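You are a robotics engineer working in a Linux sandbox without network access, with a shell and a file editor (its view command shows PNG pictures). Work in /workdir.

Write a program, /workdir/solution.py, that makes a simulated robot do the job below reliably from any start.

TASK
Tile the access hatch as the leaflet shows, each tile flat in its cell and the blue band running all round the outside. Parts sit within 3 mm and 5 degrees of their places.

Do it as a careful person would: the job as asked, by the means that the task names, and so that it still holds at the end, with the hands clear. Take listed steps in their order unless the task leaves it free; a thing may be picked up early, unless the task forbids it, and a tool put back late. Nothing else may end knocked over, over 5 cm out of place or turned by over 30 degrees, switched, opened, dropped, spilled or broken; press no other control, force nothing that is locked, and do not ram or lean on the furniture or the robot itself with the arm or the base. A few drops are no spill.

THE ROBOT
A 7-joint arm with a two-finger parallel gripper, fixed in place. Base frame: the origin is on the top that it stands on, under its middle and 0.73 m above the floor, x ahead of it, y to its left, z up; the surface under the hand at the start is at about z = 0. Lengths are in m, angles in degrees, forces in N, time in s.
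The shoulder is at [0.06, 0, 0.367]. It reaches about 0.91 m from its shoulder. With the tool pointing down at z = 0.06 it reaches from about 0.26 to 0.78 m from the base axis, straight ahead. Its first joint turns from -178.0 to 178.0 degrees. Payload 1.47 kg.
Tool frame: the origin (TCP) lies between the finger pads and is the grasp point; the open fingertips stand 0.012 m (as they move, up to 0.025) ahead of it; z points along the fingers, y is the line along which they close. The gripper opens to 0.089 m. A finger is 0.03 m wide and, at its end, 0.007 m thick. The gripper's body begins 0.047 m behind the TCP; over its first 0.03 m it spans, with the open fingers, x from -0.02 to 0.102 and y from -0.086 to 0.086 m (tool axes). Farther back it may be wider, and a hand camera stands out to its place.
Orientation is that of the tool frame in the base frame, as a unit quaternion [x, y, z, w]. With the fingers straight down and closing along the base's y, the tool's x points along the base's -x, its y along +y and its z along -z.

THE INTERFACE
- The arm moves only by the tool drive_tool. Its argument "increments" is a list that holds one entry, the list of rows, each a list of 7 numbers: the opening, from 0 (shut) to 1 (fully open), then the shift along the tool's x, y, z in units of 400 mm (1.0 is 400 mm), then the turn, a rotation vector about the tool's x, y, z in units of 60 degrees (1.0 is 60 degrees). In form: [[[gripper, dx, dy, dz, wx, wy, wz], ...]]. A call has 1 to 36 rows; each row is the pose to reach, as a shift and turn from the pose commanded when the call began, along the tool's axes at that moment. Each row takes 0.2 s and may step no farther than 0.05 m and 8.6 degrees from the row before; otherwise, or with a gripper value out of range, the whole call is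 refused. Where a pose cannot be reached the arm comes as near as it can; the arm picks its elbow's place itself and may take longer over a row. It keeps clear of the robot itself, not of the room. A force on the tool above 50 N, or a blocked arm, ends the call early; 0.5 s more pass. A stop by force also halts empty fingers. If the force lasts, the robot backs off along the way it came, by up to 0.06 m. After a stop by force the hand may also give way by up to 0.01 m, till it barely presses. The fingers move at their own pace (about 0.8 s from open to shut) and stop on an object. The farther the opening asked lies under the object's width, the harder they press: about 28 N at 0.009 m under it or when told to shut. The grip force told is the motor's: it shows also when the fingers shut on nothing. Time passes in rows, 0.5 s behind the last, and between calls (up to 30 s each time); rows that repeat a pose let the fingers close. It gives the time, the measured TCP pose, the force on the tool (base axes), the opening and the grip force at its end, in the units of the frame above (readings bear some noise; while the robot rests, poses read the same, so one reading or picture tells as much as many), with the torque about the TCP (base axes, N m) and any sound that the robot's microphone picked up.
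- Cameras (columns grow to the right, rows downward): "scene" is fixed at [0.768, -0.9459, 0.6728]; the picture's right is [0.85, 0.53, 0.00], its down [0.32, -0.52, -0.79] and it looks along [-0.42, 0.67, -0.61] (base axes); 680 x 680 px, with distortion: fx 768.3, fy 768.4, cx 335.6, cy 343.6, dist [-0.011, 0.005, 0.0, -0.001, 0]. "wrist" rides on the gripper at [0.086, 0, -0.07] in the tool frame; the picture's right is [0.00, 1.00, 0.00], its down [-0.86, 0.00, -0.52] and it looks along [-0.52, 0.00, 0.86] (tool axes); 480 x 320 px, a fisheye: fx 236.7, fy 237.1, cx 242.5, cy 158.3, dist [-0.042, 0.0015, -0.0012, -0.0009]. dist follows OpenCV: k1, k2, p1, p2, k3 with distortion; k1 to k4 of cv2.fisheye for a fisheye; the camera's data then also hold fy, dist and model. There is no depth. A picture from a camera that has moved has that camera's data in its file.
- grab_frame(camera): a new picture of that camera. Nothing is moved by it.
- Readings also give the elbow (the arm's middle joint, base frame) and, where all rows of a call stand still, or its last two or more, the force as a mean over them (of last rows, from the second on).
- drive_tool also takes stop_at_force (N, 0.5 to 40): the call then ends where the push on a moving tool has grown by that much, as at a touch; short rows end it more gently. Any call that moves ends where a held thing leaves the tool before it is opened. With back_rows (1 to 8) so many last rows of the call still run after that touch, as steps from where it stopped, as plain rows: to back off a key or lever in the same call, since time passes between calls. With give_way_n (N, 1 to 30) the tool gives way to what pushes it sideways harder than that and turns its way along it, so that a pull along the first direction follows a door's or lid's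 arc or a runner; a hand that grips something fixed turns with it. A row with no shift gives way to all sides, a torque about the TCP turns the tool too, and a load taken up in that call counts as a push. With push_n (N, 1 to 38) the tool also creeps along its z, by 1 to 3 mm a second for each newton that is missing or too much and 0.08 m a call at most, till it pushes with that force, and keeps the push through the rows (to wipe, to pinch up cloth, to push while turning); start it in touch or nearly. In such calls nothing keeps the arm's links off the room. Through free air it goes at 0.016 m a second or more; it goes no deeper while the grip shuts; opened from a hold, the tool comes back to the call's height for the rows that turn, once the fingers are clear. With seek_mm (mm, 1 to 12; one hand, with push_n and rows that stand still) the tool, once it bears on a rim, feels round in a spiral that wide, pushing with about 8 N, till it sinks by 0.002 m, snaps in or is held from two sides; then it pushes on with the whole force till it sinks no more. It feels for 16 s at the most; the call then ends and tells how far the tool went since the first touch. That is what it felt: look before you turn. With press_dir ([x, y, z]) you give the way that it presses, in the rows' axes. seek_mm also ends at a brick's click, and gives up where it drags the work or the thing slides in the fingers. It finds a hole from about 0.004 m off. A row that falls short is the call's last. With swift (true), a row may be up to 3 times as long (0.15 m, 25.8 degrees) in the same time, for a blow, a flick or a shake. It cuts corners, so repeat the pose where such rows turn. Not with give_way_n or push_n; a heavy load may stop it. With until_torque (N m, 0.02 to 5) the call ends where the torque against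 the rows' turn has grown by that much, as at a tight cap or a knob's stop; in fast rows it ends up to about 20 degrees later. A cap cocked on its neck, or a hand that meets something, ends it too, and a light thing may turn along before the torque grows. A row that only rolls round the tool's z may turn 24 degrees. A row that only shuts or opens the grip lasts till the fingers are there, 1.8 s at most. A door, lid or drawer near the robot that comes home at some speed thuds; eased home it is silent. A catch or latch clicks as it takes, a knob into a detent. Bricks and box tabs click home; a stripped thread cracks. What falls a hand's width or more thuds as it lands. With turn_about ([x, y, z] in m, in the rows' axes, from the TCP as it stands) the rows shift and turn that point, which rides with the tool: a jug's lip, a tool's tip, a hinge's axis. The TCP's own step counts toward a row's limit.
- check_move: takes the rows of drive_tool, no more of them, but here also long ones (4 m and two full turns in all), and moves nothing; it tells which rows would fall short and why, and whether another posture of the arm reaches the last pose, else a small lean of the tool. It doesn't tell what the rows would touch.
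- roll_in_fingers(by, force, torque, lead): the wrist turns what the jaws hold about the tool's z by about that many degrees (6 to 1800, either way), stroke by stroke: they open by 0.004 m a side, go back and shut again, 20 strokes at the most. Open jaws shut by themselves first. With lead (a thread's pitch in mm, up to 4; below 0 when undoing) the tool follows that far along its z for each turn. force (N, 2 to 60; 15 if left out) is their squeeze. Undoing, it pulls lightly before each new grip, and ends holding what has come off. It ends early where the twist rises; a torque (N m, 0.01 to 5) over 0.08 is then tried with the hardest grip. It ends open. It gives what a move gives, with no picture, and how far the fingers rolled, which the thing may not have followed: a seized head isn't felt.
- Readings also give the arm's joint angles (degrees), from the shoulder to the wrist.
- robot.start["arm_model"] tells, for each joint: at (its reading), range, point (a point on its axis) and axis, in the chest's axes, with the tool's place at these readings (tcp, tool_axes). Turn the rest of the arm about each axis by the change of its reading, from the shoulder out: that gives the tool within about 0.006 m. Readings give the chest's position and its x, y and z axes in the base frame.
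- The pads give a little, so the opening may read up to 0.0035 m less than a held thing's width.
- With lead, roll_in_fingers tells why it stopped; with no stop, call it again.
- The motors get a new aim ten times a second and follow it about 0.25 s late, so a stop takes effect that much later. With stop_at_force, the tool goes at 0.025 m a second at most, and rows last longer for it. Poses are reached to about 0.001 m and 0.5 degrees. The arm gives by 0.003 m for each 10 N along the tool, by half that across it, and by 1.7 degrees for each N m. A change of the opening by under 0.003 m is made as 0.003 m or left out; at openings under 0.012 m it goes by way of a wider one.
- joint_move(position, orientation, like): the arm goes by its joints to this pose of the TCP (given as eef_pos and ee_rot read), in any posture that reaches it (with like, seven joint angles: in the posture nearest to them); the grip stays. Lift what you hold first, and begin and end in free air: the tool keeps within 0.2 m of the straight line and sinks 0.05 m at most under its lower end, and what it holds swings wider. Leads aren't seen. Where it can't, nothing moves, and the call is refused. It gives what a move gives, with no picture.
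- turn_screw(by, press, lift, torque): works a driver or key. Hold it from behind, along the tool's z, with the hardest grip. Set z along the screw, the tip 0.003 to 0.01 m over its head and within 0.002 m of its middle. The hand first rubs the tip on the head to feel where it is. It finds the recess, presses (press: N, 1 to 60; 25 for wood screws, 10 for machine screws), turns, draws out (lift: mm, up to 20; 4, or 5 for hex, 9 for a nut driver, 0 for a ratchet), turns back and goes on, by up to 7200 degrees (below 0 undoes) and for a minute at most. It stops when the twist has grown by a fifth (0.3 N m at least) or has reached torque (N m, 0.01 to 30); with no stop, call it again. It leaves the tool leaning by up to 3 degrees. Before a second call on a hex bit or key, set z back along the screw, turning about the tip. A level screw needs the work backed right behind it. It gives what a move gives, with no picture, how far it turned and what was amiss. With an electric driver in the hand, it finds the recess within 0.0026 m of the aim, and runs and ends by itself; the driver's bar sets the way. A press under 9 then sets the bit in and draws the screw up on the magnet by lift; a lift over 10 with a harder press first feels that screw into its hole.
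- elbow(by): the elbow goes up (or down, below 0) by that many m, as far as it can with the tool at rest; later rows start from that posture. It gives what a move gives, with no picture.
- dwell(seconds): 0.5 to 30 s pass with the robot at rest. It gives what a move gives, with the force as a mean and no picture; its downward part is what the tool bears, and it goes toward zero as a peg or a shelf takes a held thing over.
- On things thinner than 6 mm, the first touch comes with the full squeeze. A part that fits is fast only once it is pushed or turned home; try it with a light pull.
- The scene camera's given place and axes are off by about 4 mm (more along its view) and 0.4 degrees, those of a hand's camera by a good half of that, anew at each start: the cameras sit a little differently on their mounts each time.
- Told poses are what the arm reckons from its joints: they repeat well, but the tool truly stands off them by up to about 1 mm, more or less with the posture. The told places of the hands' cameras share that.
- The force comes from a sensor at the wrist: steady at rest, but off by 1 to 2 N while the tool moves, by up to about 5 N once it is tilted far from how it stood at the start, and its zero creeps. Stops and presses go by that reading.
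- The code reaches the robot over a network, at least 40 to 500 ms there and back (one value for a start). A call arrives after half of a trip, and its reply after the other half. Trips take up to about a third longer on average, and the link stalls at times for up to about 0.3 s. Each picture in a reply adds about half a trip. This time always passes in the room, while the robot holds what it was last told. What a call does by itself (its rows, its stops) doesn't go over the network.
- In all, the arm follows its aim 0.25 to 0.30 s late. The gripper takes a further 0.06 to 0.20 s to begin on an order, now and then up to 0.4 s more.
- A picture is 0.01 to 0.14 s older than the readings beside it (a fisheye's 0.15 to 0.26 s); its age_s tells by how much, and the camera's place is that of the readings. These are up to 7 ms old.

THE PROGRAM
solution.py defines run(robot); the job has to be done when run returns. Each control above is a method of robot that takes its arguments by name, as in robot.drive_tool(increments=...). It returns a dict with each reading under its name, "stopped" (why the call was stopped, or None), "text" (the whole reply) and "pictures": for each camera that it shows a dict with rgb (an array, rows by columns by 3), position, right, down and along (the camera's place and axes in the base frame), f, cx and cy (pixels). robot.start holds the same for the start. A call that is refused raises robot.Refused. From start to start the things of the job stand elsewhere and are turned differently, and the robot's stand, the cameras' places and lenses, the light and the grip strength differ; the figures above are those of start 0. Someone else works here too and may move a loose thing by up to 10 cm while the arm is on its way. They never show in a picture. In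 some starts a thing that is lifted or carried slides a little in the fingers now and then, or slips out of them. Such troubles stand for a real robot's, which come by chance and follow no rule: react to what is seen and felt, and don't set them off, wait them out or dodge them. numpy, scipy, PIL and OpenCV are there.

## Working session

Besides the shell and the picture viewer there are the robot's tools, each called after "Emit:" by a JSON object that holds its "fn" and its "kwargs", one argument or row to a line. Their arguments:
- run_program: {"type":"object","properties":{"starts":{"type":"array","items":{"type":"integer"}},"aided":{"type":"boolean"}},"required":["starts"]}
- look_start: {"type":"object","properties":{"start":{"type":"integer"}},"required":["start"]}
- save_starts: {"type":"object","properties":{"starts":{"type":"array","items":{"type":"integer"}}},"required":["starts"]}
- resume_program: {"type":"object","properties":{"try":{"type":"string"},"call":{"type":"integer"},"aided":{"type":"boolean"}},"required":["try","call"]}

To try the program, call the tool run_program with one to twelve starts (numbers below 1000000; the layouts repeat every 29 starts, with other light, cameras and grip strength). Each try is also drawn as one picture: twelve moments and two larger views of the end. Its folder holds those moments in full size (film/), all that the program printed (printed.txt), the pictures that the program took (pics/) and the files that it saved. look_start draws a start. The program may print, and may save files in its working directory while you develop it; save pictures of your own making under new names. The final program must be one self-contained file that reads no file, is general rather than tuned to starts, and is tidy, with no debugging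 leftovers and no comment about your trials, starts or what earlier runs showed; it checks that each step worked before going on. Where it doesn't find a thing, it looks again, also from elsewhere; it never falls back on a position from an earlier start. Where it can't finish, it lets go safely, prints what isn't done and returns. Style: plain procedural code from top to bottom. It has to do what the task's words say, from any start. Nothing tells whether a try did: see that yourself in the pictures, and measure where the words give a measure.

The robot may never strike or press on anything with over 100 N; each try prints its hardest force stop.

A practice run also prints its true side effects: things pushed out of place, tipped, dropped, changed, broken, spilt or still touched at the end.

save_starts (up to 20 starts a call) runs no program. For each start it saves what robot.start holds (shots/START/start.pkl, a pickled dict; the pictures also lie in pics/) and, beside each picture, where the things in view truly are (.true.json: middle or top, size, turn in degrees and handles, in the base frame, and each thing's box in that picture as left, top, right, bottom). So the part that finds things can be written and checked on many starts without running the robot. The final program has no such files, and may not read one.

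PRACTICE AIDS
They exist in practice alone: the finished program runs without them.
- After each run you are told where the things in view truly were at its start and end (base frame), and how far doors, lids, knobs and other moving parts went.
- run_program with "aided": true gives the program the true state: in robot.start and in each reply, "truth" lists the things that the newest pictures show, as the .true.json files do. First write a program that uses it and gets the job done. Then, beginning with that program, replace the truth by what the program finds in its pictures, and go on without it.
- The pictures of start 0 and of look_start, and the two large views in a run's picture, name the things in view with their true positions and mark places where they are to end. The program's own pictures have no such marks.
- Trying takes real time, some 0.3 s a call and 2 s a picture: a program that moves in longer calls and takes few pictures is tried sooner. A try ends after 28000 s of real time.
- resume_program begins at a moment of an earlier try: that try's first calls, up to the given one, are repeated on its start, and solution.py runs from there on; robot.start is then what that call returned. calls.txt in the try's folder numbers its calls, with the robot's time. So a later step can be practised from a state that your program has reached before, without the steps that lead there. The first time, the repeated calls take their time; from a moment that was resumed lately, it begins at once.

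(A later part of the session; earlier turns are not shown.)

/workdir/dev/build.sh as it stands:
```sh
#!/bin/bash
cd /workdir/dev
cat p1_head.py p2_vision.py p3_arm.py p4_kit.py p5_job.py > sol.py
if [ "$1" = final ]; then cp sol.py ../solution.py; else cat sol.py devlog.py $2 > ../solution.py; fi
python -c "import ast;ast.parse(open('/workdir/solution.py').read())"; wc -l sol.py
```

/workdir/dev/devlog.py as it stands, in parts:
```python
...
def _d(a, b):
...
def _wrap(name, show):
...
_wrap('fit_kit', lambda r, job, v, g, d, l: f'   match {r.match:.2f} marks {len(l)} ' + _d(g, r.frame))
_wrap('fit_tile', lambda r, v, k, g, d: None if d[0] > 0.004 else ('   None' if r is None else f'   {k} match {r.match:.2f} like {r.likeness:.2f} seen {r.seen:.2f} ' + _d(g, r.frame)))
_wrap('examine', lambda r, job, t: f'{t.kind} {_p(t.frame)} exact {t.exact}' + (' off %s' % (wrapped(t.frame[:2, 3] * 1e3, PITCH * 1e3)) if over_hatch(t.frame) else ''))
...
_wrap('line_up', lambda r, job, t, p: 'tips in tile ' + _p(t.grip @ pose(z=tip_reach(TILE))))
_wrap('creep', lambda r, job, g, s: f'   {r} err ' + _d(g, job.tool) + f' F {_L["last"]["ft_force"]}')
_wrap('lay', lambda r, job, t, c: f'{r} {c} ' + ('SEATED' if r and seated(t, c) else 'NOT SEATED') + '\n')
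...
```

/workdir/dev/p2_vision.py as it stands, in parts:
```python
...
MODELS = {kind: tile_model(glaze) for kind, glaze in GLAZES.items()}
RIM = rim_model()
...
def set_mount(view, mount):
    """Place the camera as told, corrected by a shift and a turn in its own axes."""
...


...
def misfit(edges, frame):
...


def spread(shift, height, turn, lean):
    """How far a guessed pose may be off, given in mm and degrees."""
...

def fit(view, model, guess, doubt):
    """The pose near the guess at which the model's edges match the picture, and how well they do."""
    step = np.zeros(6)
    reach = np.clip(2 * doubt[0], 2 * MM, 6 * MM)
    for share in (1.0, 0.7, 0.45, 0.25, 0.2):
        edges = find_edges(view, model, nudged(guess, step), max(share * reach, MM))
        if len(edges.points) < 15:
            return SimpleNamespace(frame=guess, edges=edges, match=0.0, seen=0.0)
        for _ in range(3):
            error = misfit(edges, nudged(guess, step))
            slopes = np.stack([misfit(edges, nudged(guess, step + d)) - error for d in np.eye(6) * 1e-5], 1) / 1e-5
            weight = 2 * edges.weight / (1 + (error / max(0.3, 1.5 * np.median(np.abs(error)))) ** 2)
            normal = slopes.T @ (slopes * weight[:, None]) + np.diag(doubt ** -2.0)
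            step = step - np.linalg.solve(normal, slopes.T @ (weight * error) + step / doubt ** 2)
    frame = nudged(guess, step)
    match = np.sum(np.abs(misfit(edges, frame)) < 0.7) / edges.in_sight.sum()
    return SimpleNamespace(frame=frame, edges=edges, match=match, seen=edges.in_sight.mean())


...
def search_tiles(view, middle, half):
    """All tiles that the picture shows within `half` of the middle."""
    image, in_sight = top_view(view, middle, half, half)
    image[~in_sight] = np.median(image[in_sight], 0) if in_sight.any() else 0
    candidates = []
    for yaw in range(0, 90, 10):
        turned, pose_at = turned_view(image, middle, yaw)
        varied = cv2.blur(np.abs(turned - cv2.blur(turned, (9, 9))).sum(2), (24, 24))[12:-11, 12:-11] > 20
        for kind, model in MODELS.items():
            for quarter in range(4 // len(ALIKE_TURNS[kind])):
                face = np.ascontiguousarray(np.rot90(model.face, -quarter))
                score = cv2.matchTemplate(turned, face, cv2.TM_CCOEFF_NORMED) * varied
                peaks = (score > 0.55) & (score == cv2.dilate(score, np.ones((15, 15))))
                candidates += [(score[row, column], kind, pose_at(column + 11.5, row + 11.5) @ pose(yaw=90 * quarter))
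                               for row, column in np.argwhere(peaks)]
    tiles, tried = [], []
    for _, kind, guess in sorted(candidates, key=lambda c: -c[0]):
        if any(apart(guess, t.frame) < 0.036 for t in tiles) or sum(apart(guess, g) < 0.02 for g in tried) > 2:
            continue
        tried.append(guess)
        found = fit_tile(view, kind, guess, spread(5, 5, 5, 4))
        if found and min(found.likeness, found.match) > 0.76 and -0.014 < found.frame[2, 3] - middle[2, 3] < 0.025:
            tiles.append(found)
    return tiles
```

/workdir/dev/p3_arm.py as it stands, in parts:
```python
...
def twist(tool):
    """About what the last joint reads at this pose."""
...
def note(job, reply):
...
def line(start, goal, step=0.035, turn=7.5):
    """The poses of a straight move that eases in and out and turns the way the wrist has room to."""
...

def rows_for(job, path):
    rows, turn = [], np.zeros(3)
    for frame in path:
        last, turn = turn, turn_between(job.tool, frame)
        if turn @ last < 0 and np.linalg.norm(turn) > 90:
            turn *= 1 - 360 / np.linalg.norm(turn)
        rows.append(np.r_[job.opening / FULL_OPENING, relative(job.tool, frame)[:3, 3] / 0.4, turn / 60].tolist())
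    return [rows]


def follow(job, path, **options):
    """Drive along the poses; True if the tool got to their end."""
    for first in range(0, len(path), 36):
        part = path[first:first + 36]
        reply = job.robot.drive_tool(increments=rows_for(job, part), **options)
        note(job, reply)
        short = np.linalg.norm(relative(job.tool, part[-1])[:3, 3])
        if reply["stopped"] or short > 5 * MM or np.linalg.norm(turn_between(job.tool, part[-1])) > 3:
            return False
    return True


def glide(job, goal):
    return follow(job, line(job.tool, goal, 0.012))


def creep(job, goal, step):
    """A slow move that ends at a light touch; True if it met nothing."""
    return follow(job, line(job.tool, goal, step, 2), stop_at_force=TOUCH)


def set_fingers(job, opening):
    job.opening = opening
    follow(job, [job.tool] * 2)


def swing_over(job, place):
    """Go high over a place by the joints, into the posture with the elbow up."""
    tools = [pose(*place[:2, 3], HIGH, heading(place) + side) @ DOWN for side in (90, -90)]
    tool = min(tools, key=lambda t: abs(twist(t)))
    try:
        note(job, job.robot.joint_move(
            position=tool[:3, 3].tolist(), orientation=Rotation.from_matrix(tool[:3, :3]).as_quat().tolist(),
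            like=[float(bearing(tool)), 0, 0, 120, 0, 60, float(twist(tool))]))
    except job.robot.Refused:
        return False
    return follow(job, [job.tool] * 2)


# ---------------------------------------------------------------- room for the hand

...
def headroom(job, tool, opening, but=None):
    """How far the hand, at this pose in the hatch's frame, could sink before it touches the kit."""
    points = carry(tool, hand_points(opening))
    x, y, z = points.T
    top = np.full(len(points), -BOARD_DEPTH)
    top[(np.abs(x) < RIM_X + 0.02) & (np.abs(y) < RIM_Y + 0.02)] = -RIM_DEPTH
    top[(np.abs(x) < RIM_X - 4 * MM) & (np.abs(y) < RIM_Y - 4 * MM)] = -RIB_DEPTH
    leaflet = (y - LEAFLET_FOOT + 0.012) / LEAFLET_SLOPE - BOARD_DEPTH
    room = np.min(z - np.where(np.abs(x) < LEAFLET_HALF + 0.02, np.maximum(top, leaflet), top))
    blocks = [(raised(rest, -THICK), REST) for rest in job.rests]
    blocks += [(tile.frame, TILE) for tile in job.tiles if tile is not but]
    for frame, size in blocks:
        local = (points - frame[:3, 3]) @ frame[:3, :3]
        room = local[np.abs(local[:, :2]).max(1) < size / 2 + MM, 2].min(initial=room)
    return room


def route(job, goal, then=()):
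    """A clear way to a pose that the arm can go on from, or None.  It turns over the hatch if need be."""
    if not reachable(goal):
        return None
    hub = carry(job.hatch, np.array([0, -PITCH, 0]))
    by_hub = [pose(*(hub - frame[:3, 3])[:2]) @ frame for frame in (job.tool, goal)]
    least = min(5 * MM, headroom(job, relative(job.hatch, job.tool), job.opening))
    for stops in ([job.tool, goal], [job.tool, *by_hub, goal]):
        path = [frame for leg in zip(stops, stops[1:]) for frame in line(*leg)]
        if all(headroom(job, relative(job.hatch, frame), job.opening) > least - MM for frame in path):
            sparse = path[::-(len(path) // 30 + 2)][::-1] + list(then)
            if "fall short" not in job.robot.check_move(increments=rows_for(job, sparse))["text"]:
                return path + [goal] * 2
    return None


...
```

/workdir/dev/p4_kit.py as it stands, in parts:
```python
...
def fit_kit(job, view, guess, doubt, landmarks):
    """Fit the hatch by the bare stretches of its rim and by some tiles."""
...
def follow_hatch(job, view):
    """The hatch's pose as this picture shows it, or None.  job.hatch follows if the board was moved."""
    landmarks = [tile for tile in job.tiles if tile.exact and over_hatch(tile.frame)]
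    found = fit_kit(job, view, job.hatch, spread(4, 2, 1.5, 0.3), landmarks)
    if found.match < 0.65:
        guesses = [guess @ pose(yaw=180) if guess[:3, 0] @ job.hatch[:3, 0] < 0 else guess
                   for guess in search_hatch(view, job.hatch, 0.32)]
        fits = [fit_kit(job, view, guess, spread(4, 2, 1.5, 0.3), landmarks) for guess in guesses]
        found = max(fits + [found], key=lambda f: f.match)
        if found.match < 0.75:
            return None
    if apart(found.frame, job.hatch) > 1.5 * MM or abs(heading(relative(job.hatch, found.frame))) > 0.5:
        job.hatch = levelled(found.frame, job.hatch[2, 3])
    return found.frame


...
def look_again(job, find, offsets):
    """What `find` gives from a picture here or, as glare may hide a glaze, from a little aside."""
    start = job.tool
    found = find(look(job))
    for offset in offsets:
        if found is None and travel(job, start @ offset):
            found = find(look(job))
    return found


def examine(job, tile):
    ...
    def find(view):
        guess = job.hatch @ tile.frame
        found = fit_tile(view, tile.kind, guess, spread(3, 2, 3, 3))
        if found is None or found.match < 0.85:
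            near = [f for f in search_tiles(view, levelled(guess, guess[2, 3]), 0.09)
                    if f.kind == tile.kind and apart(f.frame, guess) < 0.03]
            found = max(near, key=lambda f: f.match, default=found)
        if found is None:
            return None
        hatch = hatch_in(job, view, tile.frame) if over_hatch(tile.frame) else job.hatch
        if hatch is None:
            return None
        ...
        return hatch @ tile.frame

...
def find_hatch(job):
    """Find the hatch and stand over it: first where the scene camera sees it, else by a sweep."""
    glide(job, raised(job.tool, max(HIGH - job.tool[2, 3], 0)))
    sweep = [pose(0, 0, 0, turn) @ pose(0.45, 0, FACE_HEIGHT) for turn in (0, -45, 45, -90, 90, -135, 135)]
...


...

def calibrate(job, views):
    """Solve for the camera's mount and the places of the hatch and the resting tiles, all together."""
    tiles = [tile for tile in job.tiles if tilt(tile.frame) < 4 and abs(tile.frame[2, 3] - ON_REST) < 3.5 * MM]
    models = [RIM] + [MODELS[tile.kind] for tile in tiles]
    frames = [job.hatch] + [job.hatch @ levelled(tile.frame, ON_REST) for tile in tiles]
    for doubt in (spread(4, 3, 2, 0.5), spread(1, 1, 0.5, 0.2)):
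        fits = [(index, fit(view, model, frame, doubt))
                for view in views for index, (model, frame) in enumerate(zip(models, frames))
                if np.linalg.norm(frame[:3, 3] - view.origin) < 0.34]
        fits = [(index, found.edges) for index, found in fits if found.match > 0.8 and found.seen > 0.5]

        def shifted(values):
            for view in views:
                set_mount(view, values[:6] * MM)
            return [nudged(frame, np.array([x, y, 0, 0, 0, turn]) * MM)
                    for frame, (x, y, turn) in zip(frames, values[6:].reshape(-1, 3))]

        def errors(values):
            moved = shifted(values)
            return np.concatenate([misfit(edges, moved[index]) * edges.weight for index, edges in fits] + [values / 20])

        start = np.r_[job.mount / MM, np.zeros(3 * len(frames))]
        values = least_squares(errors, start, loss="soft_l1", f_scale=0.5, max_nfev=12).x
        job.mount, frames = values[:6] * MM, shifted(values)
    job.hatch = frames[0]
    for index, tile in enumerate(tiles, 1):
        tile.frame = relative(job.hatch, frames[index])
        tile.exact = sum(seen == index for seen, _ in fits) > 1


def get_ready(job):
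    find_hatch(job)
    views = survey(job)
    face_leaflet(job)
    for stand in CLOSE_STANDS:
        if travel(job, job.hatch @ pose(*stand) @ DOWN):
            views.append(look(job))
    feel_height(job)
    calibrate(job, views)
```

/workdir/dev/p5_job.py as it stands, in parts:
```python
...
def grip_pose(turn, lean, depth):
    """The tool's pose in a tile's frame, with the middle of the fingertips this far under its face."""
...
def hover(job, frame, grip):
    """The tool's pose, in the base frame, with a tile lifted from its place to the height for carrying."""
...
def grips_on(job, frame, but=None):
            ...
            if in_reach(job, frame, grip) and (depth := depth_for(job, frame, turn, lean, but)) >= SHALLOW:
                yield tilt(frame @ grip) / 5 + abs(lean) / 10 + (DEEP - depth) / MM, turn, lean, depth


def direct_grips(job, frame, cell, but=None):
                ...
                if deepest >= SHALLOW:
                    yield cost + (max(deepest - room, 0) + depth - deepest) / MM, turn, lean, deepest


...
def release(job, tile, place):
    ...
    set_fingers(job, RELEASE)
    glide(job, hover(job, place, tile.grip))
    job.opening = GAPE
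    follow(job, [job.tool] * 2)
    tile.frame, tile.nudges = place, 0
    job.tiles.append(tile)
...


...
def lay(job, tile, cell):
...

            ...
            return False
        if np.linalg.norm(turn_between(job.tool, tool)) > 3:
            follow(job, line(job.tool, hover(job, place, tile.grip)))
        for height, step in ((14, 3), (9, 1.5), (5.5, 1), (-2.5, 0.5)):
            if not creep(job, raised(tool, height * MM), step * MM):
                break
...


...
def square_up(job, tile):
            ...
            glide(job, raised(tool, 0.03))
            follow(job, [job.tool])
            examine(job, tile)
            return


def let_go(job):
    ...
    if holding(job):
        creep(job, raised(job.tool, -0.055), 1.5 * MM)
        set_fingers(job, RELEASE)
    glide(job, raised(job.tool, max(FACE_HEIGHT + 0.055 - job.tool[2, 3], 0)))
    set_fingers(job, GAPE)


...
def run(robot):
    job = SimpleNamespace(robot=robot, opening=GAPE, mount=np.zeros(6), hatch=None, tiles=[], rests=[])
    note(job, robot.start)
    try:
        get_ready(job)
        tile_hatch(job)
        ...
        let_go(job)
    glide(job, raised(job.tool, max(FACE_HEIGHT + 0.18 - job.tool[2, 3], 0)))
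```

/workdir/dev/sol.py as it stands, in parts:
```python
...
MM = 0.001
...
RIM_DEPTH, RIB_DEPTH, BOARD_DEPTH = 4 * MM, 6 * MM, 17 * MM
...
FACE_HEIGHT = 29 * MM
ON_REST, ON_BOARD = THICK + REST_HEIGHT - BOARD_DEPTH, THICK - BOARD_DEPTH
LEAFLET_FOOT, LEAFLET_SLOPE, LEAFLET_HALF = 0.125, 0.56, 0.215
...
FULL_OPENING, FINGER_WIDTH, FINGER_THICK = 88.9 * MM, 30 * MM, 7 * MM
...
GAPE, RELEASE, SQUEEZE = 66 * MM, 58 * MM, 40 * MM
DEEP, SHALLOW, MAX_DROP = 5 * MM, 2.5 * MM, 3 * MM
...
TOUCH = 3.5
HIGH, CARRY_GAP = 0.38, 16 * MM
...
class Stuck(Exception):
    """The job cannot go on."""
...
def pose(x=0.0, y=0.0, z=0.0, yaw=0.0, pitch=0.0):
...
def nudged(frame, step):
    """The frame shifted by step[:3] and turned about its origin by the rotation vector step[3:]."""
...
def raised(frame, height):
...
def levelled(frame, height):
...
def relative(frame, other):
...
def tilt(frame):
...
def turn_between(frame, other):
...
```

```bash
cd /workdir/dev; cat > ed.py <<'EOF'
import sys
def sub(path, *pairs):
    s=open(path).read()
    for a,b in zip(pairs[::2],pairs[1::2]):
        assert s.count(a)==1,(path,s.count(a),a)
        s=s.replace(a,b)
    open(path,'w').write(s)
def between(path,a,b,new):
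    s=open(path).read(); i=s.index(a); j=s.index(b,i) if b else len(s)
    open(path,'w').write(s[:i]+new+s[j:])
EOF
python - <<'EOF'
from ed import *
between('p3_arm.py','def rows_for','def swing_over','''def rows_for(job, path):
    rows, turn = [], np.zeros(3)
    for frame in path:
        last, turn = turn, turn_between(job.aim, frame)
        if np.linalg.norm(turn - last) > 180:
            turn *= 1 - 360 / np.linalg.norm(turn)
        rows.append(np.r_[job.opening / FULL_OPENING, relative(job.aim, frame)[:3, 3] / 0.4, turn / 60].tolist())
    return [rows]


def follow(job, path, **options):
    """Drive along the poses; True if the tool got to their end.  job.aim is the commanded pose."""
    for first in range(0, len(path), 36):
        part = path[first:first + 36]
        reply = job.robot.drive_tool(increments=rows_for(job, part), **options)
        note(job, reply)
        job.aim = part[-1]
        if reply["stopped"]:
            job.aim = min(part, key=lambda frame: np.linalg.norm(frame[:3, 3] - job.tool[:3, 3]))
            job.aim = raised(job.aim, job.tool[2, 3] - job.aim[2, 3])
        shift, turn = relative(job.aim, job.tool)[:3, 3], turn_between(job.aim, job.tool)
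        error = max(np.linalg.norm(shift) / MM, np.linalg.norm(turn) * 2)
        if error > 1.6:
            job.aim = job.tool
        if reply["stopped"] or error > 5:
            return False
    return True


def glide(job, goal):
    """A short straight move that ends with the arm at rest."""
    return follow(job, line(job.aim, goal, 0.012) + [goal])


def creep(job, goal, step):
    """A slow move that ends at a light touch; True if it met nothing."""
    return follow(job, line(job.aim, goal, step, 2), stop_at_force=TOUCH)


def set_fingers(job, opening):
    job.opening = opening
    follow(job, [job.aim] * 2)


''')
sub('p3_arm.py','''    return follow(job, [job.tool] * 2)


# ----''','''    job.aim = tool
    return follow(job, [tool] * 2)


# ----''',
'''    leaflet = (y - LEAFLET_FOOT + 0.012) / LEAFLET_SLOPE - BOARD_DEPTH
    room = np.min(z - np.where(np.abs(x) < LEAFLET_HALF + 0.02, np.maximum(top, leaflet), top))
''','''    top[(np.abs(x) < LEAFLET_HALF + 0.02) & (y > LEAFLET_FOOT - 0.012 + LEAFLET_SLOPE * (z + BOARD_DEPTH))] = HIGH
    room = np.min(z - top)
''',
'for frame in (job.tool, goal)]','for frame in (job.aim, goal)]',
'relative(job.hatch, job.tool), job.opening','relative(job.hatch, job.aim), job.opening',
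'([job.tool, goal], [job.tool, *by_hub, goal])','([job.aim, goal], [job.aim, *by_hub, goal])')
sub('p2_vision.py','np.clip(2 * doubt[0], 2 * MM, 6 * MM)','max(1.5 * doubt[0], 2 * MM)','spread(5, 5, 5, 4)','spread(4, 5, 5, 4)',
 'for share in (1.0, 0.7, 0.45, 0.25, 0.2)','for share in (1.0, 0.7, 0.4, 0.2, 0.1)')
sub('p4_kit.py','found = fit_kit(job, view, job.hatch, spread(4, 2, 1.5, 0.3), landmarks)','found = fit_kit(job, view, job.hatch, spread(8 if not landmarks else 3, 3, 1.5, 0.3), landmarks)',
'if found.match < 0.65:','if found.match < 0.75:',
'spread(3, 2, 3, 3)','spread(3.5, 2, 3, 3)',
'    start = job.tool\n','    start = job.aim\n',
'glide(job, raised(job.tool, max(HIGH','glide(job, raised(job.aim, max(HIGH')
between('p4_kit.py','def calibrate','def get_ready','''def calibrate(job, views):
    """Solve for the camera's mount and the places of the hatch and the resting tiles, all together."""
    tiles = [tile for tile in job.tiles if tilt(tile.frame) < 4 and abs(tile.frame[2, 3] - ON_REST) < 3.5 * MM]
    models = [RIM] + [MODELS[tile.kind] for tile in tiles]
    places = [pose()] + [levelled(tile.frame, ON_REST) for tile in tiles]
    hatches = [(view, follow_hatch(job, view)) for view in views]
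    guesses = [(view, [hatch @ place for place in places]) for view, hatch in hatches if hatch is not None]
    frames = [job.hatch @ place for place in places]

    def shifted(values):
        for view in views:
            set_mount(view, values[:6] * MM)
        return [nudged(frame, np.array([x, y, 0, 0, 0, turn]) * MM)
                for frame, (x, y, turn) in zip(frames, values[6:].reshape(-1, 3))]

    def errors(values):
        moved = shifted(values)
        return np.concatenate([misfit(edges, moved[index]) * edges.weight for index, edges in fits] + [values / 20])

    for doubt in (spread(3.5, 2, 2, 0.5), spread(1.5, 1, 0.5, 0.2)):
        fits = [(index, fit(view, models[index], guess, doubt))
                for view, seen_at in guesses for index, guess in enumerate(seen_at)
                if np.linalg.norm(guess[:3, 3] - view.origin) < 0.42]
        fits = [(index, found.edges) for index, found in fits if found.match > 0.8 and found.seen > 0.5]
        if sum(index == 0 for index, _ in fits) < 3:
            raise Stuck("the hatch was not seen well enough to set the camera by")
        start = np.r_[job.mount / MM, np.zeros(3 * len(frames))]
        values = least_squares(errors, start, loss="soft_l1", f_scale=0.5, max_nfev=12).x
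        job.mount, frames = values[:6] * MM, shifted(values)
        guesses = [(view, frames) for view in views]
    job.hatch = frames[0]
    for index, tile in enumerate(tiles, 1):
        sightings = sum(seen == index for seen, _ in fits)
        if sightings:
            tile.frame, tile.exact = relative(job.hatch, frames[index]), sightings > 2


''')
sub('p5_job.py','''    glide(job, hover(job, place, tile.grip))
    job.opening = GAPE
    follow(job, [job.tool] * 2)
''','''    glide(job, hover(job, place, tile.grip))
    set_fingers(job, GAPE)
''',
'''        if np.linalg.norm(turn_between(job.tool, tool)) > 3:
            follow(job, line(job.tool, hover(job, place, tile.grip)))
        for height, step in ((14, 3), (9, 1.5), (5.5, 1), (-2.5, 0.5)):
''','''        if np.linalg.norm(turn_between(job.aim, tool)) > 3:
            glide(job, hover(job, place, tile.grip))
        for height, step in ((13, 3), (6, 1.5), (-2.5, 0.5)):
''',
'''            follow(job, [job.tool])
''','',
'creep(job, raised(job.tool, -0.055), 1.5 * MM)','creep(job, raised(job.aim, -0.055), 1.5 * MM)',
'glide(job, raised(job.tool, max(FACE_HEIGHT + 0.055','glide(job, raised(job.aim, max(FACE_HEIGHT + 0.055',
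'glide(job, raised(job.tool, max(FACE_HEIGHT + 0.18','glide(job, raised(job.aim, max(FACE_HEIGHT + 0.18',
'    note(job, robot.start)\n','    note(job, robot.start)\n    job.aim = job.tool\n',
'''                yield tilt(frame @ grip) / 5 + abs(lean) / 10 + (DEEP - depth) / MM, turn, lean, depth
''','''                tool = job.hatch @ frame @ grip
                yield tilt(tool) / 5 + abs(lean) / 10 + (twist(tool) / 120) ** 2 + (DEEP - depth) / MM, turn, lean, depth
''',
'''                    yield cost + (max(deepest - room, 0) + depth - deepest) / MM, turn, lean, deepest
''','''                    awkward = (twist(job.hatch @ place @ grip_pose(turn, lean, deepest)) / 120) ** 2
                    yield cost + awkward + (max(deepest - room, 0) + depth - deepest) / MM, turn, lean, deepest
''')
sub('devlog.py',"_wrap('creep', lambda r, job, g, s: f'   {r} err ' + _d(g, job.tool)","_wrap('creep', lambda r, job, g, s: None if r and s > 0.002 else f'   {r} err ' + _d(g, job.tool)",
"None if d[0] > 0.004 else","None if d[0] > 0.0039 else")
EOF
./build.sh
cat > /workdir/dev/summ.py <<'EOF'
import sys,re,glob,numpy as np
for d in sorted(sum((glob.glob(f'/workdir/runs/{a}*') for a in sys.argv[1:]),[])):
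    try: L=open(d+'/log.txt').read().split('\n')
    except FileNotFoundError: continue
    print('==',d.split('/')[-1],L[-2][:50],'| lays',sum(' lay True' in l for l in L),'parks',sum(' park ' in l for l in L),'line_ups',sum(' line_up ' in l for l in L),'squares',sum(' square_up ' in l for l in L),'surveys',sum(' survey ' in l for l in L), 'noroute',sum('route NONE' in l for l in L))
    off=np.array([[float(x) for x in re.search(r'off \[(.*)\]',L[i-1]).group(1).split()] for i,l in enumerate(L) if ' lay True' in l and 'off [' in L[i-1]])
    cells=np.array([[int(x) for x in re.search(r'True \((-?\d), (-?\d)',l).groups()] for i,l in enumerate(L) if ' lay True' in l and 'off [' in L[i-1]])
    if len(off): e=off-0.4*np.c_[np.trunc(cells[:,0]/2),cells[:,1]]; print('   off rms',e.std(0).round(2),'mean',e.mean(0).round(2),'max',np.abs(e).max(0).round(2), '| depth',sorted(round(-float(l.split('(')[1].split()[2]),1) for l in L if 'tips in tile' in l)[:4], '|',[l.split('calibrate')[1].split(')')[0] for l in L if ' calibrate ' in l])
    for l in L:
        if re.search('RAISED|STOPPED|SOUND|FAILED|REFUSED|NOT SEATED|take False|lay False|square_up|Traceback|Error',l): print('  ',l[:170])
EOF
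```

```text
1093 sol.py
```

Emit:
{"fn": "run_program", "kwargs": {
  "starts": [0,1,2]
}}

```text
start 0: the program ran to its end; ended at 584 s after 349 calls; force stops 0; side effects: none; picture: runs/010_start0/film.png
truly, at the start (base frame, m): corner tile middle [0.354, -0.021, 0.023], turned -135.0 degrees; corner tile middle [0.286, -0.272, 0.023], turned 46.0 degrees; corner tile middle [0.537, -0.445, 0.023], turned -137.0 degrees; corner tile middle [0.598, -0.506, 0.023], turned 47.0 degrees; border tile middle [0.293, -0.081, 0.023], turned -45.0 degrees; border tile middle [0.658, -0.325, 0.023], turned 137.0 degrees; border tile middle [0.293, 0.039, 0.023], turned -132.0 degrees; border tile middle [0.718, -0.385, 0.023], turned 133.0 degrees; border tile middle [0.233, -0.021, 0.023], turned 45.0 degrees; border tile middle [0.346, -0.332, 0.023], turned 134.0 degrees; border tile middle [0.173, -0.081, 0.023], turned -137.0 degrees; border tile middle [0.658, -0.445, 0.023], turned 137.0 degrees; flower tile middle [0.598, -0.385, 0.023], turned -137.0 degrees; flower tile middle [0.233, -0.141, 0.023], turned -135.0 degrees; star tile middle [0.407, -0.392, 0.023], turned 132.0 degrees; tile hatch job board middle [0.414, -0.265, 0.009], turned -45.0 degrees
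truly, at the end (base frame, m): corner tile middle [0.421, -0.101, 0.024], turned -45.0 degrees; corner tile middle [0.342, -0.18, 0.024], turned 45.0 degrees; corner tile middle [0.577, -0.258, 0.024], turned -135.0 degrees; corner tile middle [0.498, -0.337, 0.024], turned 135.0 degrees; border tile middle [0.499, -0.179, 0.024], turned -45.0 degrees; border tile middle [0.381, -0.14, 0.024], turned 45.0 degrees; border tile middle [0.46, -0.14, 0.024], turned -45.0 degrees; border tile middle [0.381, -0.219, 0.024], turned 135.0 degrees; border tile middle [0.42, -0.259, 0.024], turned 135.0 degrees; border tile middle [0.538, -0.219, 0.024], turned -45.0 degrees; border tile middle [0.459, -0.297, 0.024], turned 135.0 degrees; border tile middle [0.538, -0.297, 0.024], turned -135.0 degrees; flower tile middle [0.498, -0.258, 0.024], turned -135.0 degrees; flower tile middle [0.42, -0.18, 0.024], turned -135.0 degrees; star tile middle [0.459, -0.219, 0.024], turned -135.0 degrees; tile hatch job board middle [0.414, -0.265, 0.009], turned -45.0 degrees
All fifteen tiles lie in their cells.

start 1: the program ran to its end; ended at 1018 s after 488 calls; force stops 0; side effects: none; picture: runs/010_start1/film.png
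truly, at the start (base frame, m): corner tile middle [0.354, -0.092, 0.023], turned -135.0 degrees; corner tile middle [0.286, -0.343, 0.023], turned 46.0 degrees; corner tile middle [0.537, -0.516, 0.023], turned -137.0 degrees; corner tile middle [0.597, -0.576, 0.023], turned 47.0 degrees; border tile middle [0.293, -0.152, 0.023], turned -45.0 degrees; border tile middle [0.658, -0.396, 0.023], turned 137.0 degrees; border tile middle [0.293, -0.032, 0.023], turned -132.0 degrees; border tile middle [0.718, -0.456, 0.023], turned 133.0 degrees; border tile middle [0.233, -0.092, 0.023], turned 45.0 degrees; border tile middle [0.346, -0.403, 0.023], turned 134.0 degrees; border tile middle [0.173, -0.152, 0.023], turned -137.0 degrees; border tile middle [0.657, -0.516, 0.023], turned 137.0 degrees; flower tile middle [0.597, -0.456, 0.023], turned -137.0 degrees; flower tile middle [0.233, -0.212, 0.023], turned -135.0 degrees; star tile middle [0.406, -0.463, 0.023], turned 132.0 degrees; tile hatch job board middle [0.414, -0.336, 0.009], turned -45.0 degrees
truly, at the end (base frame, m): corner tile middle [0.42, -0.172, 0.024], turned -44.0 degrees; corner tile middle [0.341, -0.251, 0.024], turned 45.0 degrees; corner tile middle [0.577, -0.329, 0.024], turned -135.0 degrees; corner tile middle [0.499, -0.407, 0.024], turned 135.0 degrees; border tile middle [0.499, -0.25, 0.024], turned -45.0 degrees; border tile middle [0.42, -0.329, 0.024], turned 135.0 degrees; border tile middle [0.537, -0.29, 0.024], turned -45.0 degrees; border tile middle [0.718, -0.456, 0.023], turned 133.0 degrees; border tile middle [0.459, -0.211, 0.024], turned -45.0 degrees; border tile middle [0.381, -0.211, 0.024], turned 45.0 degrees; border tile middle [0.538, -0.369,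 0.024], turned -135.0 degrees; border tile middle [0.38, -0.29, 0.024], turned 135.0 degrees; flower tile middle [0.499, -0.329, 0.024], turned -135.0 degrees; flower tile middle [0.421, -0.251, 0.024], turned -135.0 degrees; star tile middle [0.459, -0.29, 0.024], turned -135.0 degrees; tile hatch job board middle [0.414, -0.336, 0.009], turned -45.0 degrees
Looking round again: something is in the fingers' way.
Looking round again: the fingers missed a tile.
Looking round again: no tile for the next step can be taken.
Looking round again: no tile for the next step can be taken.
Looking round again: no tile for the next step can be taken.
Looking round again: no tile for the next step can be taken.
Looking round again: no tile for the next step can be taken.
Looking round again: no tile for the next step can be taken.
Looking round again: no tile for the next step can be taken.
Looking round again: no tile for the next step can be taken.
Looking round again: no tile for the next step can be taken.
Looking round again: no tile for the next step can be taken.
Looking round again: no tile for the next step can be taken.
Looking round again: no tile for the next step can be taken.
Looking round again: no tile for the next step can be taken.
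Looking round again: no tile for the next step can be taken.
Looking round again: no tile for the next step can be taken.
Looking round again: no tile for the next step can be taken.
Looking round again: no tile for the next step can be taken.
Looking round again: no tile for the next step can be taken.
Not finished: no tile for the next step can be taken. Cells not done (column, row): [(1, -1)]

start 2: the program ran to its end; ended at 1603 s after 942 calls; force stops 0; side effects: none; picture: runs/010_start2/film.png
truly, at the start (base frame, m): corner tile middle [0.389, 0.014, 0.023], turned -135.0 degrees; corner tile middle [0.322, -0.237, 0.023], turned 46.0 degrees; corner tile middle [0.573, -0.41, 0.023], turned -137.0 degrees; corner tile middle [0.633, -0.47, 0.023], turned 47.0 degrees; border tile middle [0.329, -0.046, 0.023], turned -45.0 degrees; border tile middle [0.693, -0.29, 0.023], turned 137.0 degrees; border tile middle [0.329, 0.074, 0.023], turned -132.0 degrees; border tile middle [0.753, -0.35, 0.023], turned 133.0 degrees; border tile middle [0.269, 0.014, 0.023], turned 45.0 degrees; border tile middle [0.382, -0.297, 0.023], turned 134.0 degrees; border tile middle [0.209, -0.046, 0.023], turned -137.0 degrees; border tile middle [0.693, -0.41, 0.023], turned 137.0 degrees; flower tile middle [0.633, -0.35, 0.023], turned -137.0 degrees; flower tile middle [0.269, -0.106, 0.023], turned -135.0 degrees; star tile middle [0.442, -0.357, 0.023], turned 132.0 degrees; leaflet middle [0.648, -0.031, 0.133], turned -45.0 degrees
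truly, at the end (base frame, m): corner tile middle [0.377, -0.144, 0.024], turned 45.0 degrees; corner tile middle [0.456, -0.066, 0.024], turned -45.0 degrees; corner tile middle [0.613, -0.223, 0.024], turned -135.0 degrees; corner tile middle [0.534, -0.301, 0.024], turned 135.0 degrees; border tile middle [0.534, -0.144, 0.024], turned -45.0 degrees; border tile middle [0.655, -0.283, 0.021], turned 168.0 degrees; border tile middle [0.574, -0.183, 0.024], turned -45.0 degrees; border tile middle [0.416, -0.184, 0.024], turned 135.0 degrees; border tile middle [0.495, -0.105, 0.024], turned -45.0 degrees; border tile middle [0.417, -0.106, 0.024], turned 45.0 degrees; border tile middle [0.574, -0.263, 0.024], turned -135.0 degrees; border tile middle [0.455, -0.224, 0.024], turned 135.0 degrees; flower tile middle [0.534, -0.223, 0.024], turned -135.0 degrees; flower tile middle [0.456, -0.145, 0.024], turned -134.0 degrees; star tile middle [0.495, -0.184, 0.024], turned -135.0 degrees; tile hatch job board middle [0.449, -0.23, 0.009], turned -45.0 degrees
Looking round again: a tile slipped out.
Looking round again: the arm was stopped on its way.
Looking round again: a tile slipped out.
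Looking round again: the arm was stopped on its way.
Looking round again: the arm was stopped on its way.
Looking round again: the arm was stopped on its way.
Looking round again: the arm was stopped on its way.
Looking round again: no tile for the next step can be taken.
Looking round again: no tile for the next step can be taken.
Looking round again: no tile for the next step can be taken.
Looking round again: no tile for the next step can be taken.
Looking round again: no tile for the next step can be taken.
Looking round again: no tile for the next step can be taken.
Looking round again: no tile for the next step can be taken.
Looking round again: no tile for the next step can be taken.
Looking round again: no tile for the next step can be taken.
Looking round again: no tile for the next step can be taken.
Looking round again: no tile for the next step can be taken.
Looking round again: no tile for the next step can be taken.
Looking round again: no tile for the next step can be taken.
Not finished: no tile for the next step can be taken. Cells not done (column, row): [(1, -1)]
```

```bash
cd /workdir; python dev/summ.py 010
```

```text
== 010_start0 [ 349  583.8] cpu total 18.809355835 | lays 15 parks 4 line_ups 15 squares 0 surveys 2 noroute 1
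   off rms [0.25 0.27] mean [-0.09  0.02] max [0.58 0.4 ] | depth [2.4, 2.6, 3.2, 3.2] | [' [-0.56 -0.82  4.21  2.42  5.08 -0.74] (460.0 -220.0 29.1 | -45.0 t0.0']
== 010_start1 [ 488 1017.5] cpu total 118.422931532 | lays 14 parks 3 line_ups 14 squares 0 surveys 21 noroute 5
   off rms [0.35 0.48] mean [-0.1  -0.17] max [0.67 0.96] | depth [2.6, 2.9, 3.2, 3.7] | [' [-1.63 -3.96 -1.73 -1.13  0.4   5.93] (459.8 -290.4 29.7 | -44.8 t0.0']
   [  81  158.8] follow FAILED [-0.31 -1.51 15.15] [-0.04  0.11  0.29][-32.9, -2.1, 12.4, 181.2, 20.5, 1.1, -86.3] 
   [  81  158.8] take RAISED Mishap("something is in the fingers' way")
   [  82  160.0] follow FAILED [ 0.1  0.2 -9.5] [ 0.15 -0.06 -0.  ][-31.0, -2.5, 10.9, 181.2, 22.1, 1.5, -87.5] 
   [ 218  399.8] follow FAILED [ 1.23 -2.35  4.75] [-0.26 -0.01 -0.04][-28.1, 76.4, -29.6, 45.8, 32.1, 63.6, -4.3] 
   [ 218  399.8] take RAISED Mishap('the fingers missed a tile')
== 010_start2 [ 942 1603.2] cpu total 143.170380861 | lays 14 parks 16 line_ups 41 squares 18 surveys 21 noroute 2
   off rms [0.36 0.17] mean [0.1  0.06] max [0.67 0.33] | depth [1.7, 1.7, 2.0, 2.3] | [' [ 0.64 -0.74 -0.38  3.52  4.77  0.01] (495.6 -184.8 28.7 | -45.1 t0.0']
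   [  84  146.9]   STOPPED stopped in row 6: the held thing left the tool; the commanded pose is now the measured one
   [  84  146.9] follow FAILED [ 0.2  0.8 -0.3] [-0.15 -0.55  0.11][0.6, 0.9, -8.9, 177.9, -37.9, 0.4, -14.8] 
   [  84  146.9] take RAISED Mishap('a tile slipped out')
   [  95  168.4] take False star turn 0 lean 0 depth 5.0 w 66.1 F 0.1 q [-22.6, 36.0, -20.1, 116.0, 22.5, 31.2, -10.9] 
   [ 121  210.4]   STOPPED stopped in row 11: the held thing left the tool; the commanded pose is now the measured one
   [ 121  210.4] follow FAILED [-60.73  64.41  -0.2 ] [  0.3   -0.14 -21.81][2.8, 29.3, -16.2, 127.7, 18.8, 25.3, 38.2] 
   [ 121  210.4] lay RAISED Mishap('the arm was stopped on its way')
   [ 185  314.0]   STOPPED stopped in row 6: the held thing left the tool; the commanded pose is now the measured one
   [ 185  314.0] follow FAILED [ 0.5 -0.3  0.4] [-0.   -0.    0.11][-15.0, 68.0, -19.0, 55.0, 20.7, 59.7, 100.0] 
   [ 185  314.0] take RAISED Mishap('a tile slipped out')
   [ 211  361.9] take False border turn 180 lean 0 depth 5.0 w 66.1 F 0.0 q [-26.8, 67.2, 4.2, 54.2, -4.3, 59.6, 20.3] 
   [ 220  375.6]   STOPPED stopped in row 7: the held thing left the tool; the commanded pose is now the measured one
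   [ 220  375.6] follow FAILED [ 65.95 -13.85   0.  ] [ -0.31  -0.05 -47.92][-23.1, 52.8, -3.2, 81.2, 3.4, 46.0, 65.4] 
   [ 220  375.6] lay RAISED Mishap('the arm was stopped on its way')
   [ 303  513.8]   STOPPED stopped in row 7: the held thing left the tool; the commanded pose is now the measured one
   [ 303  513.8] follow FAILED [ 5.54 -7.66 -0.4 ] [-0.19 -0.17 -0.39][-8.5, 37.4, -17.3, 112.8, 19.7, 32.4, 6.3] 
   [ 303  513.8] lay RAISED Mishap('the arm was stopped on its way')
   [ 371  644.8] lay False (2, 0, 'border', -90) NOT SEATED
   [ 400  689.4] lay False (2, 0, 'border', -90) NOT SEATED
   [ 429  733.3] lay False (2, 0, 'border', -90) NOT SEATED
   [ 458  777.9] lay False (2, 0, 'border', -90) NOT SEATED
   [ 487  822.6] lay False (2, 0, 'border', -90) NOT SEATED
   [ 516  868.8] lay False (2, 0, 'border', -90) NOT SEATED
   [ 545  913.1] lay False (2, 0, 'border', -90) NOT SEATED
   [ 574  958.0] lay False (2, 0, 'border', -90) NOT SEATED
   [ 603 1002.5] lay False (2, 0, 'border', -90) NOT SEATED
   [ 620 1029.9]   STOPPED stopped in row 13: the held thing left the tool; the commanded pose is now the measured one
   [ 620 1029.9] follow FAILED [-7.71 -2.03 -0.  ] [-0.27  0.09 -3.7 ][-35.8, 41.6, 9.0, 103.3, -11.0, 35.6, -61.5] 
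   [ 620 1029.9] lay RAISED Mishap('the arm was stopped on its way')
   [ 634 1060.0] square_up 1 (-55.7 55.3 0.0 | 0.1 t0.0)
   [ 637 1062.2] square_up 1 (0.6 -0.0 0.0 | 0.0 t0.0)
   [ 640 1066.0] take False border turn 180 lean -12 depth 5.0 w 66.1 F 0.1 q [-47.1, 41.5, 18.8, 103.9, -19.2, 41.3, -44.2] 
   [ 747 1236.9]   STOPPED stopped in row 11: the held thing left the tool; the commanded pose is now the measured one
   [ 747 1236.9] follow FAILED [ 0.54  0.05 -0.4 ] [-0.11  0.04 -0.29][-29.4, 20.1, 1.8, 142.5, -1.8, 17.2, 19.2] 
   [ 747 1236.9] lay RAISED Mishap('the arm was stopped on its way')
   [ 798 1324.2] square_up 1 (-55.7 55.4 0.0 | 0.1 t0.0)
   [ 801 1326.4] square_up 1 (0.6 0.1 0.0 | 0.0 t0.0)
   [ 812 1349.2] square_up 1 (55.5 56.0 0.0 | 0.0 t0.0)
   [ 815 1351.6] square_up 1 (-55.6 55.4 0.0 | 0.0 t0.0)
   [ 818 1353.8] square_up 1 (0.6 0.1 0.0 | -0.0 t0.0)
   [ 821 1355.8] square_up 1 (-56.4 0.2 -2.0 | 1.0 t0.6)
   [ 832 1378.5] square_up 1 (-55.7 55.4 0.0 | 0.1 t0.0)
   [ 835 1380.7] square_up 1 (0.6 0.1 0.0 | 0.0 t0.0)
   [ 838 1382.7] square_up 1 (-56.2 0.2 -1.8 | 1.0 t0.9)
   [ 889 1506.9] square_up 1 (0.4 -56.2 0.0 | -179.9 t0.0)
   [ 892 1509.4] square_up 1 (110.4 -55.4 0.0 | 179.9 t0.0)
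   [ 903 1531.4] square_up 1 (-55.7 55.5 0.0 | -0.0 t0.0)
   [ 906 1533.6] square_up 1 (0.6 0.1 0.0 | -0.0 t0.0)
   [ 909 1535.6] square_up 1 (54.1 0.4 -1.5 | 0.3 t0.5)
   [ 912 1538.0] square_up 1 (-56.1 0.2 -1.6 | 1.0 t0.9)
   [ 915 1542.2] square_up 1 (111.9 0.6 0.0 | -90.4 t0.0)
```

```bash
cd /workdir/runs/010_start1; grep -v "fit_tile\|fit_kit\|search_tiles\|follow_hatch" log.txt | cut -c1-210 | awk '{n=substr($0,2,4)+0} (n>=74 && n<=100) || (n>=210 && n<=232)|| (n>=335&&n<=362)'; grep " take \| park " log.txt | cut -c1-150
```

```text
[  77  152.4] examine border (-0.4 55.9 0.0 | 0.1 t0.0) exact True off [-0.38  0.75] 
[  77  152.4] lay True (0, 1, 'border', 0) SEATED
[  80  157.3] examine border (-300.0 -18.7 -1.0 | 89.7 t0.0) exact True 
[  81  158.8] follow FAILED [-0.31 -1.51 15.15] [-0.04  0.11  0.29][-32.9, -2.1, 12.4, 181.2, 20.5, 1.1, -86.3] 
[  81  158.8] take RAISED Mishap("something is in the fingers' way")
[  82  160.0] follow FAILED [ 0.1  0.2 -9.5] [ 0.15 -0.06 -0.  ][-31.0, -2.5, 10.9, 181.2, 22.1, 1.5, -87.5] 
[  83  161.1] let_go done 
[  89  174.2] survey 2 views b!(-0.3 -159.7 -1.0 | 179.2 t0.0) b!(-0.4 55.9 0.0 | 0.1 t0.0) s(84.6 -159.4 0.1 | -2.5 t0.2) c(-84.5 -159.6 -0.9 | 91.1 t0.9) c!(-111.1 55.2 0.0 | 0.7 t0.0) c!(111.0 55.4 0.0 | -90
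[  92  183.5] examine border (-299.7 -19.0 -1.0 | 89.8 t0.0) exact True 
[  94  188.4] creep    True err [-0.27 -0.22 -0.25] [-0.11 -0.04 -0.13] F [0.0, 0.3, 0.0] 
[  96  192.0] take True border turn 0 lean 0 depth 5.0 w 52.0 F 28.2 q [-32.8, -1.6, -7.0, 181.1, -30.4, 0.4, -54.3] 
[  99  196.3] line_up tips in tile (-1.6 0.6 -4.8 | -0.2 t0.6) 
[ 212  389.6] examine flower (-54.6 -0.3 0.0 | -180.0 t0.0) exact True off [ 0.62 -0.28] 
[ 212  389.6] lay True (-1, 0, 'flower', 0) SEATED
[ 215  393.5] examine flower (214.5 -20.5 -1.0 | 177.9 t0.0) exact True 
[ 217  398.3] creep    True err [ 0.23 -0.95 -0.35] [-0.12  0.3  -0.14] F [0.1, -0.4, -0.3] 
[ 218  399.8] follow FAILED [ 1.23 -2.35  4.75] [-0.26 -0.01 -0.04][-28.1, 76.4, -29.6, 45.8, 32.1, 63.6, -4.3] 
[ 218  399.8] take RAISED Mishap('the fingers missed a tile')
[ 220  403.3] let_go done 
[ 226  417.5] survey 2 views b!(-0.4 55.9 0.0 | 0.1 t0.0) b!(-55.9 54.7 0.0 | 0.2 t0.0) b!(55.0 55.2 0.0 | -0.1 t0.0) s!(-0.4 -0.2 0.0 | 90.4 t0.0) c(-84.6 -159.7 -1.0 | 91.0 t0.1) f!(-54.6 -0.3 0.0 | -180.0 t0
[ 229  424.6] examine flower (215.9 -18.7 -1.0 | -2.0 t0.0) exact True 
[ 231  429.7] creep    True err [-0.61  0.01 -0.25] [ 0.35  0.22 -0.15] F [0.0, -0.1, -0.2] 
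[ 336  608.3] creep    True err [-0.23 -0.6  -0.38] [ 0.11 -0.18  0.27] F [0.3, 0.0, -0.8] 
[ 337  611.1] creep    False err [-0.13 -1.    5.72] [ 0.22 -0.23  0.27] F [0.5, 0.0, -0.7] 
[ 341  615.9] examine border (-55.4 -56.3 0.0 | -179.9 t0.0) exact True off [-0.19 -1.06] 
[ 341  615.9] lay True (-1, -1, 'border', 180) SEATED
[ 343  619.0] let_go done 
[ 349  633.0] survey 2 views b!(-0.4 55.9 0.0 | 0.1 t0.0) b!(55.0 55.2 0.0 | -0.1 t0.0) b!(-55.9 54.7 0.0 | 0.2 t0.0) s!(-0.4 -0.2 0.0 | 90.4 t0.0) f!(-54.6 -0.3 0.0 | -180.0 t0.0) f!(55.3 0.4 0.0 | 0.0 t0.0) c
[ 351  638.5] let_go done 
[ 357  654.8] survey 2 views b!(-0.4 55.9 0.0 | 0.1 t0.0) b!(-55.9 54.7 0.0 | 0.2 t0.0) b!(55.0 55.2 0.0 | -0.1 t0.0) s!(-0.4 -0.2 0.0 | 90.4 t0.0) f!(-54.6 -0.3 0.0 | -180.0 t0.0) f!(55.3 0.4 0.0 | 0.0 t0.0) c
[ 359  660.1] let_go done 
[  33   77.3] take True corner turn 0 lean 0 depth 5.0 w 52.0 F 27.8 q [6.9, 11.1, -19.0, 160.4, 22.3, 9.8, 100.8] 
[  50  107.1] take True corner turn 90 lean 0 depth 5.0 w 52.0 F 28.2 q [-45.2, 68.6, -4.1, 51.7, 4.3, 59.8, -1.9] 
[  67  135.7] take True border turn 0 lean 0 depth 5.0 w 52.0 F 28.1 q [-25.8, 7.0, -5.8, 166.4, 4.7, 6.8, 8.4] 
[  81  158.8] take RAISED Mishap("something is in the fingers' way")
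[  96  192.0] take True border turn 0 lean 0 depth 5.0 w 52.0 F 28.2 q [-32.8, -1.6, -7.0, 181.1, -30.4, 0.4, -54.3] 
[ 115  222.9] take True border turn 0 lean 0 depth 5.0 w 52.0 F 27.9 q [40.0, 3.6, -37.7, 173.7, 31.4, 3.9, 103.0] 
[ 132  253.0] take True border turn 180 lean 0 depth 5.0 w 52.0 F 28.3 q [-36.7, 32.4, -17.1, 121.7, 19.3, 28.3, -22.8] 
[ 153  284.6] take True border turn 90 lean 0 depth 5.0 w 52.0 F 27.9 q [-24.0, -2.3, -47.7, 180.1, -49.0, 2.3, 23.5] 
[ 161  297.7] park done
[ 168  310.8] take True border turn 180 lean 0 depth 5.0 w 52.0 F 27.8 q [-6.3, -1.6, -38.0, 180.0, -43.4, 1.4, -46.7] 
[ 185  342.6] take True star turn 0 lean 0 depth 5.0 w 52.4 F 27.9 q [-22.7, 49.8, -35.3, 98.7, 39.2, 44.3, -30.5] 
[ 202  374.7] take True flower turn 180 lean 0 depth 3.0 w 52.0 F 27.9 q [1.8, 9.7, -41.7, 165.0, 39.9, 10.0, -33.9] 
[ 218  399.8] take RAISED Mishap('the fingers missed a tile')
[ 233  433.2] take True flower turn 0 lean 0 depth 3.0 w 52.0 F 27.6 q [-30.0, 71.3, -22.2, 49.4, 23.5, 62.8, -1.8] 
[ 250  461.6] take True corner turn 180 lean 0 depth 5.0 w 52.0 F 28.5 q [-7.9, 30.7, -43.0, 137.3, 47.7, 27.8, 43.1] 
[ 267  491.2] take True corner turn 270 lean 20 depth 5.0 w 52.0 F 28.0 q [-40.0, 74.7, -15.5, 48.9, 23.7, 38.8, -14.8] 
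[ 275  505.0] park done
[ 282  516.1] take True corner turn 270 lean 0 depth 5.0 w 52.0 F 27.8 q [-31.3, 71.5, -19.9, 48.4, 20.9, 62.8, -2.9] 
[ 299  545.4] take True border turn 270 lean 10 depth 5.0 w 52.0 F 27.9 q [-37.8, 73.9, 2.9, 42.4, 8.0, 63.1, -87.5] 
[ 316  575.1] take True border turn 180 lean 20 depth 5.0 w 52.0 F 28.2 q [-31.7, 75.9, -19.8, 47.4, 25.9, 39.7, -8.0] 
[ 324  588.9] park done
[ 331  600.2] take True border turn 180 lean 0 depth 3.0 w 52.0 F 28.2 q [-31.5, 70.9, -19.9, 49.3, 21.8, 62.4, -4.5] 
```

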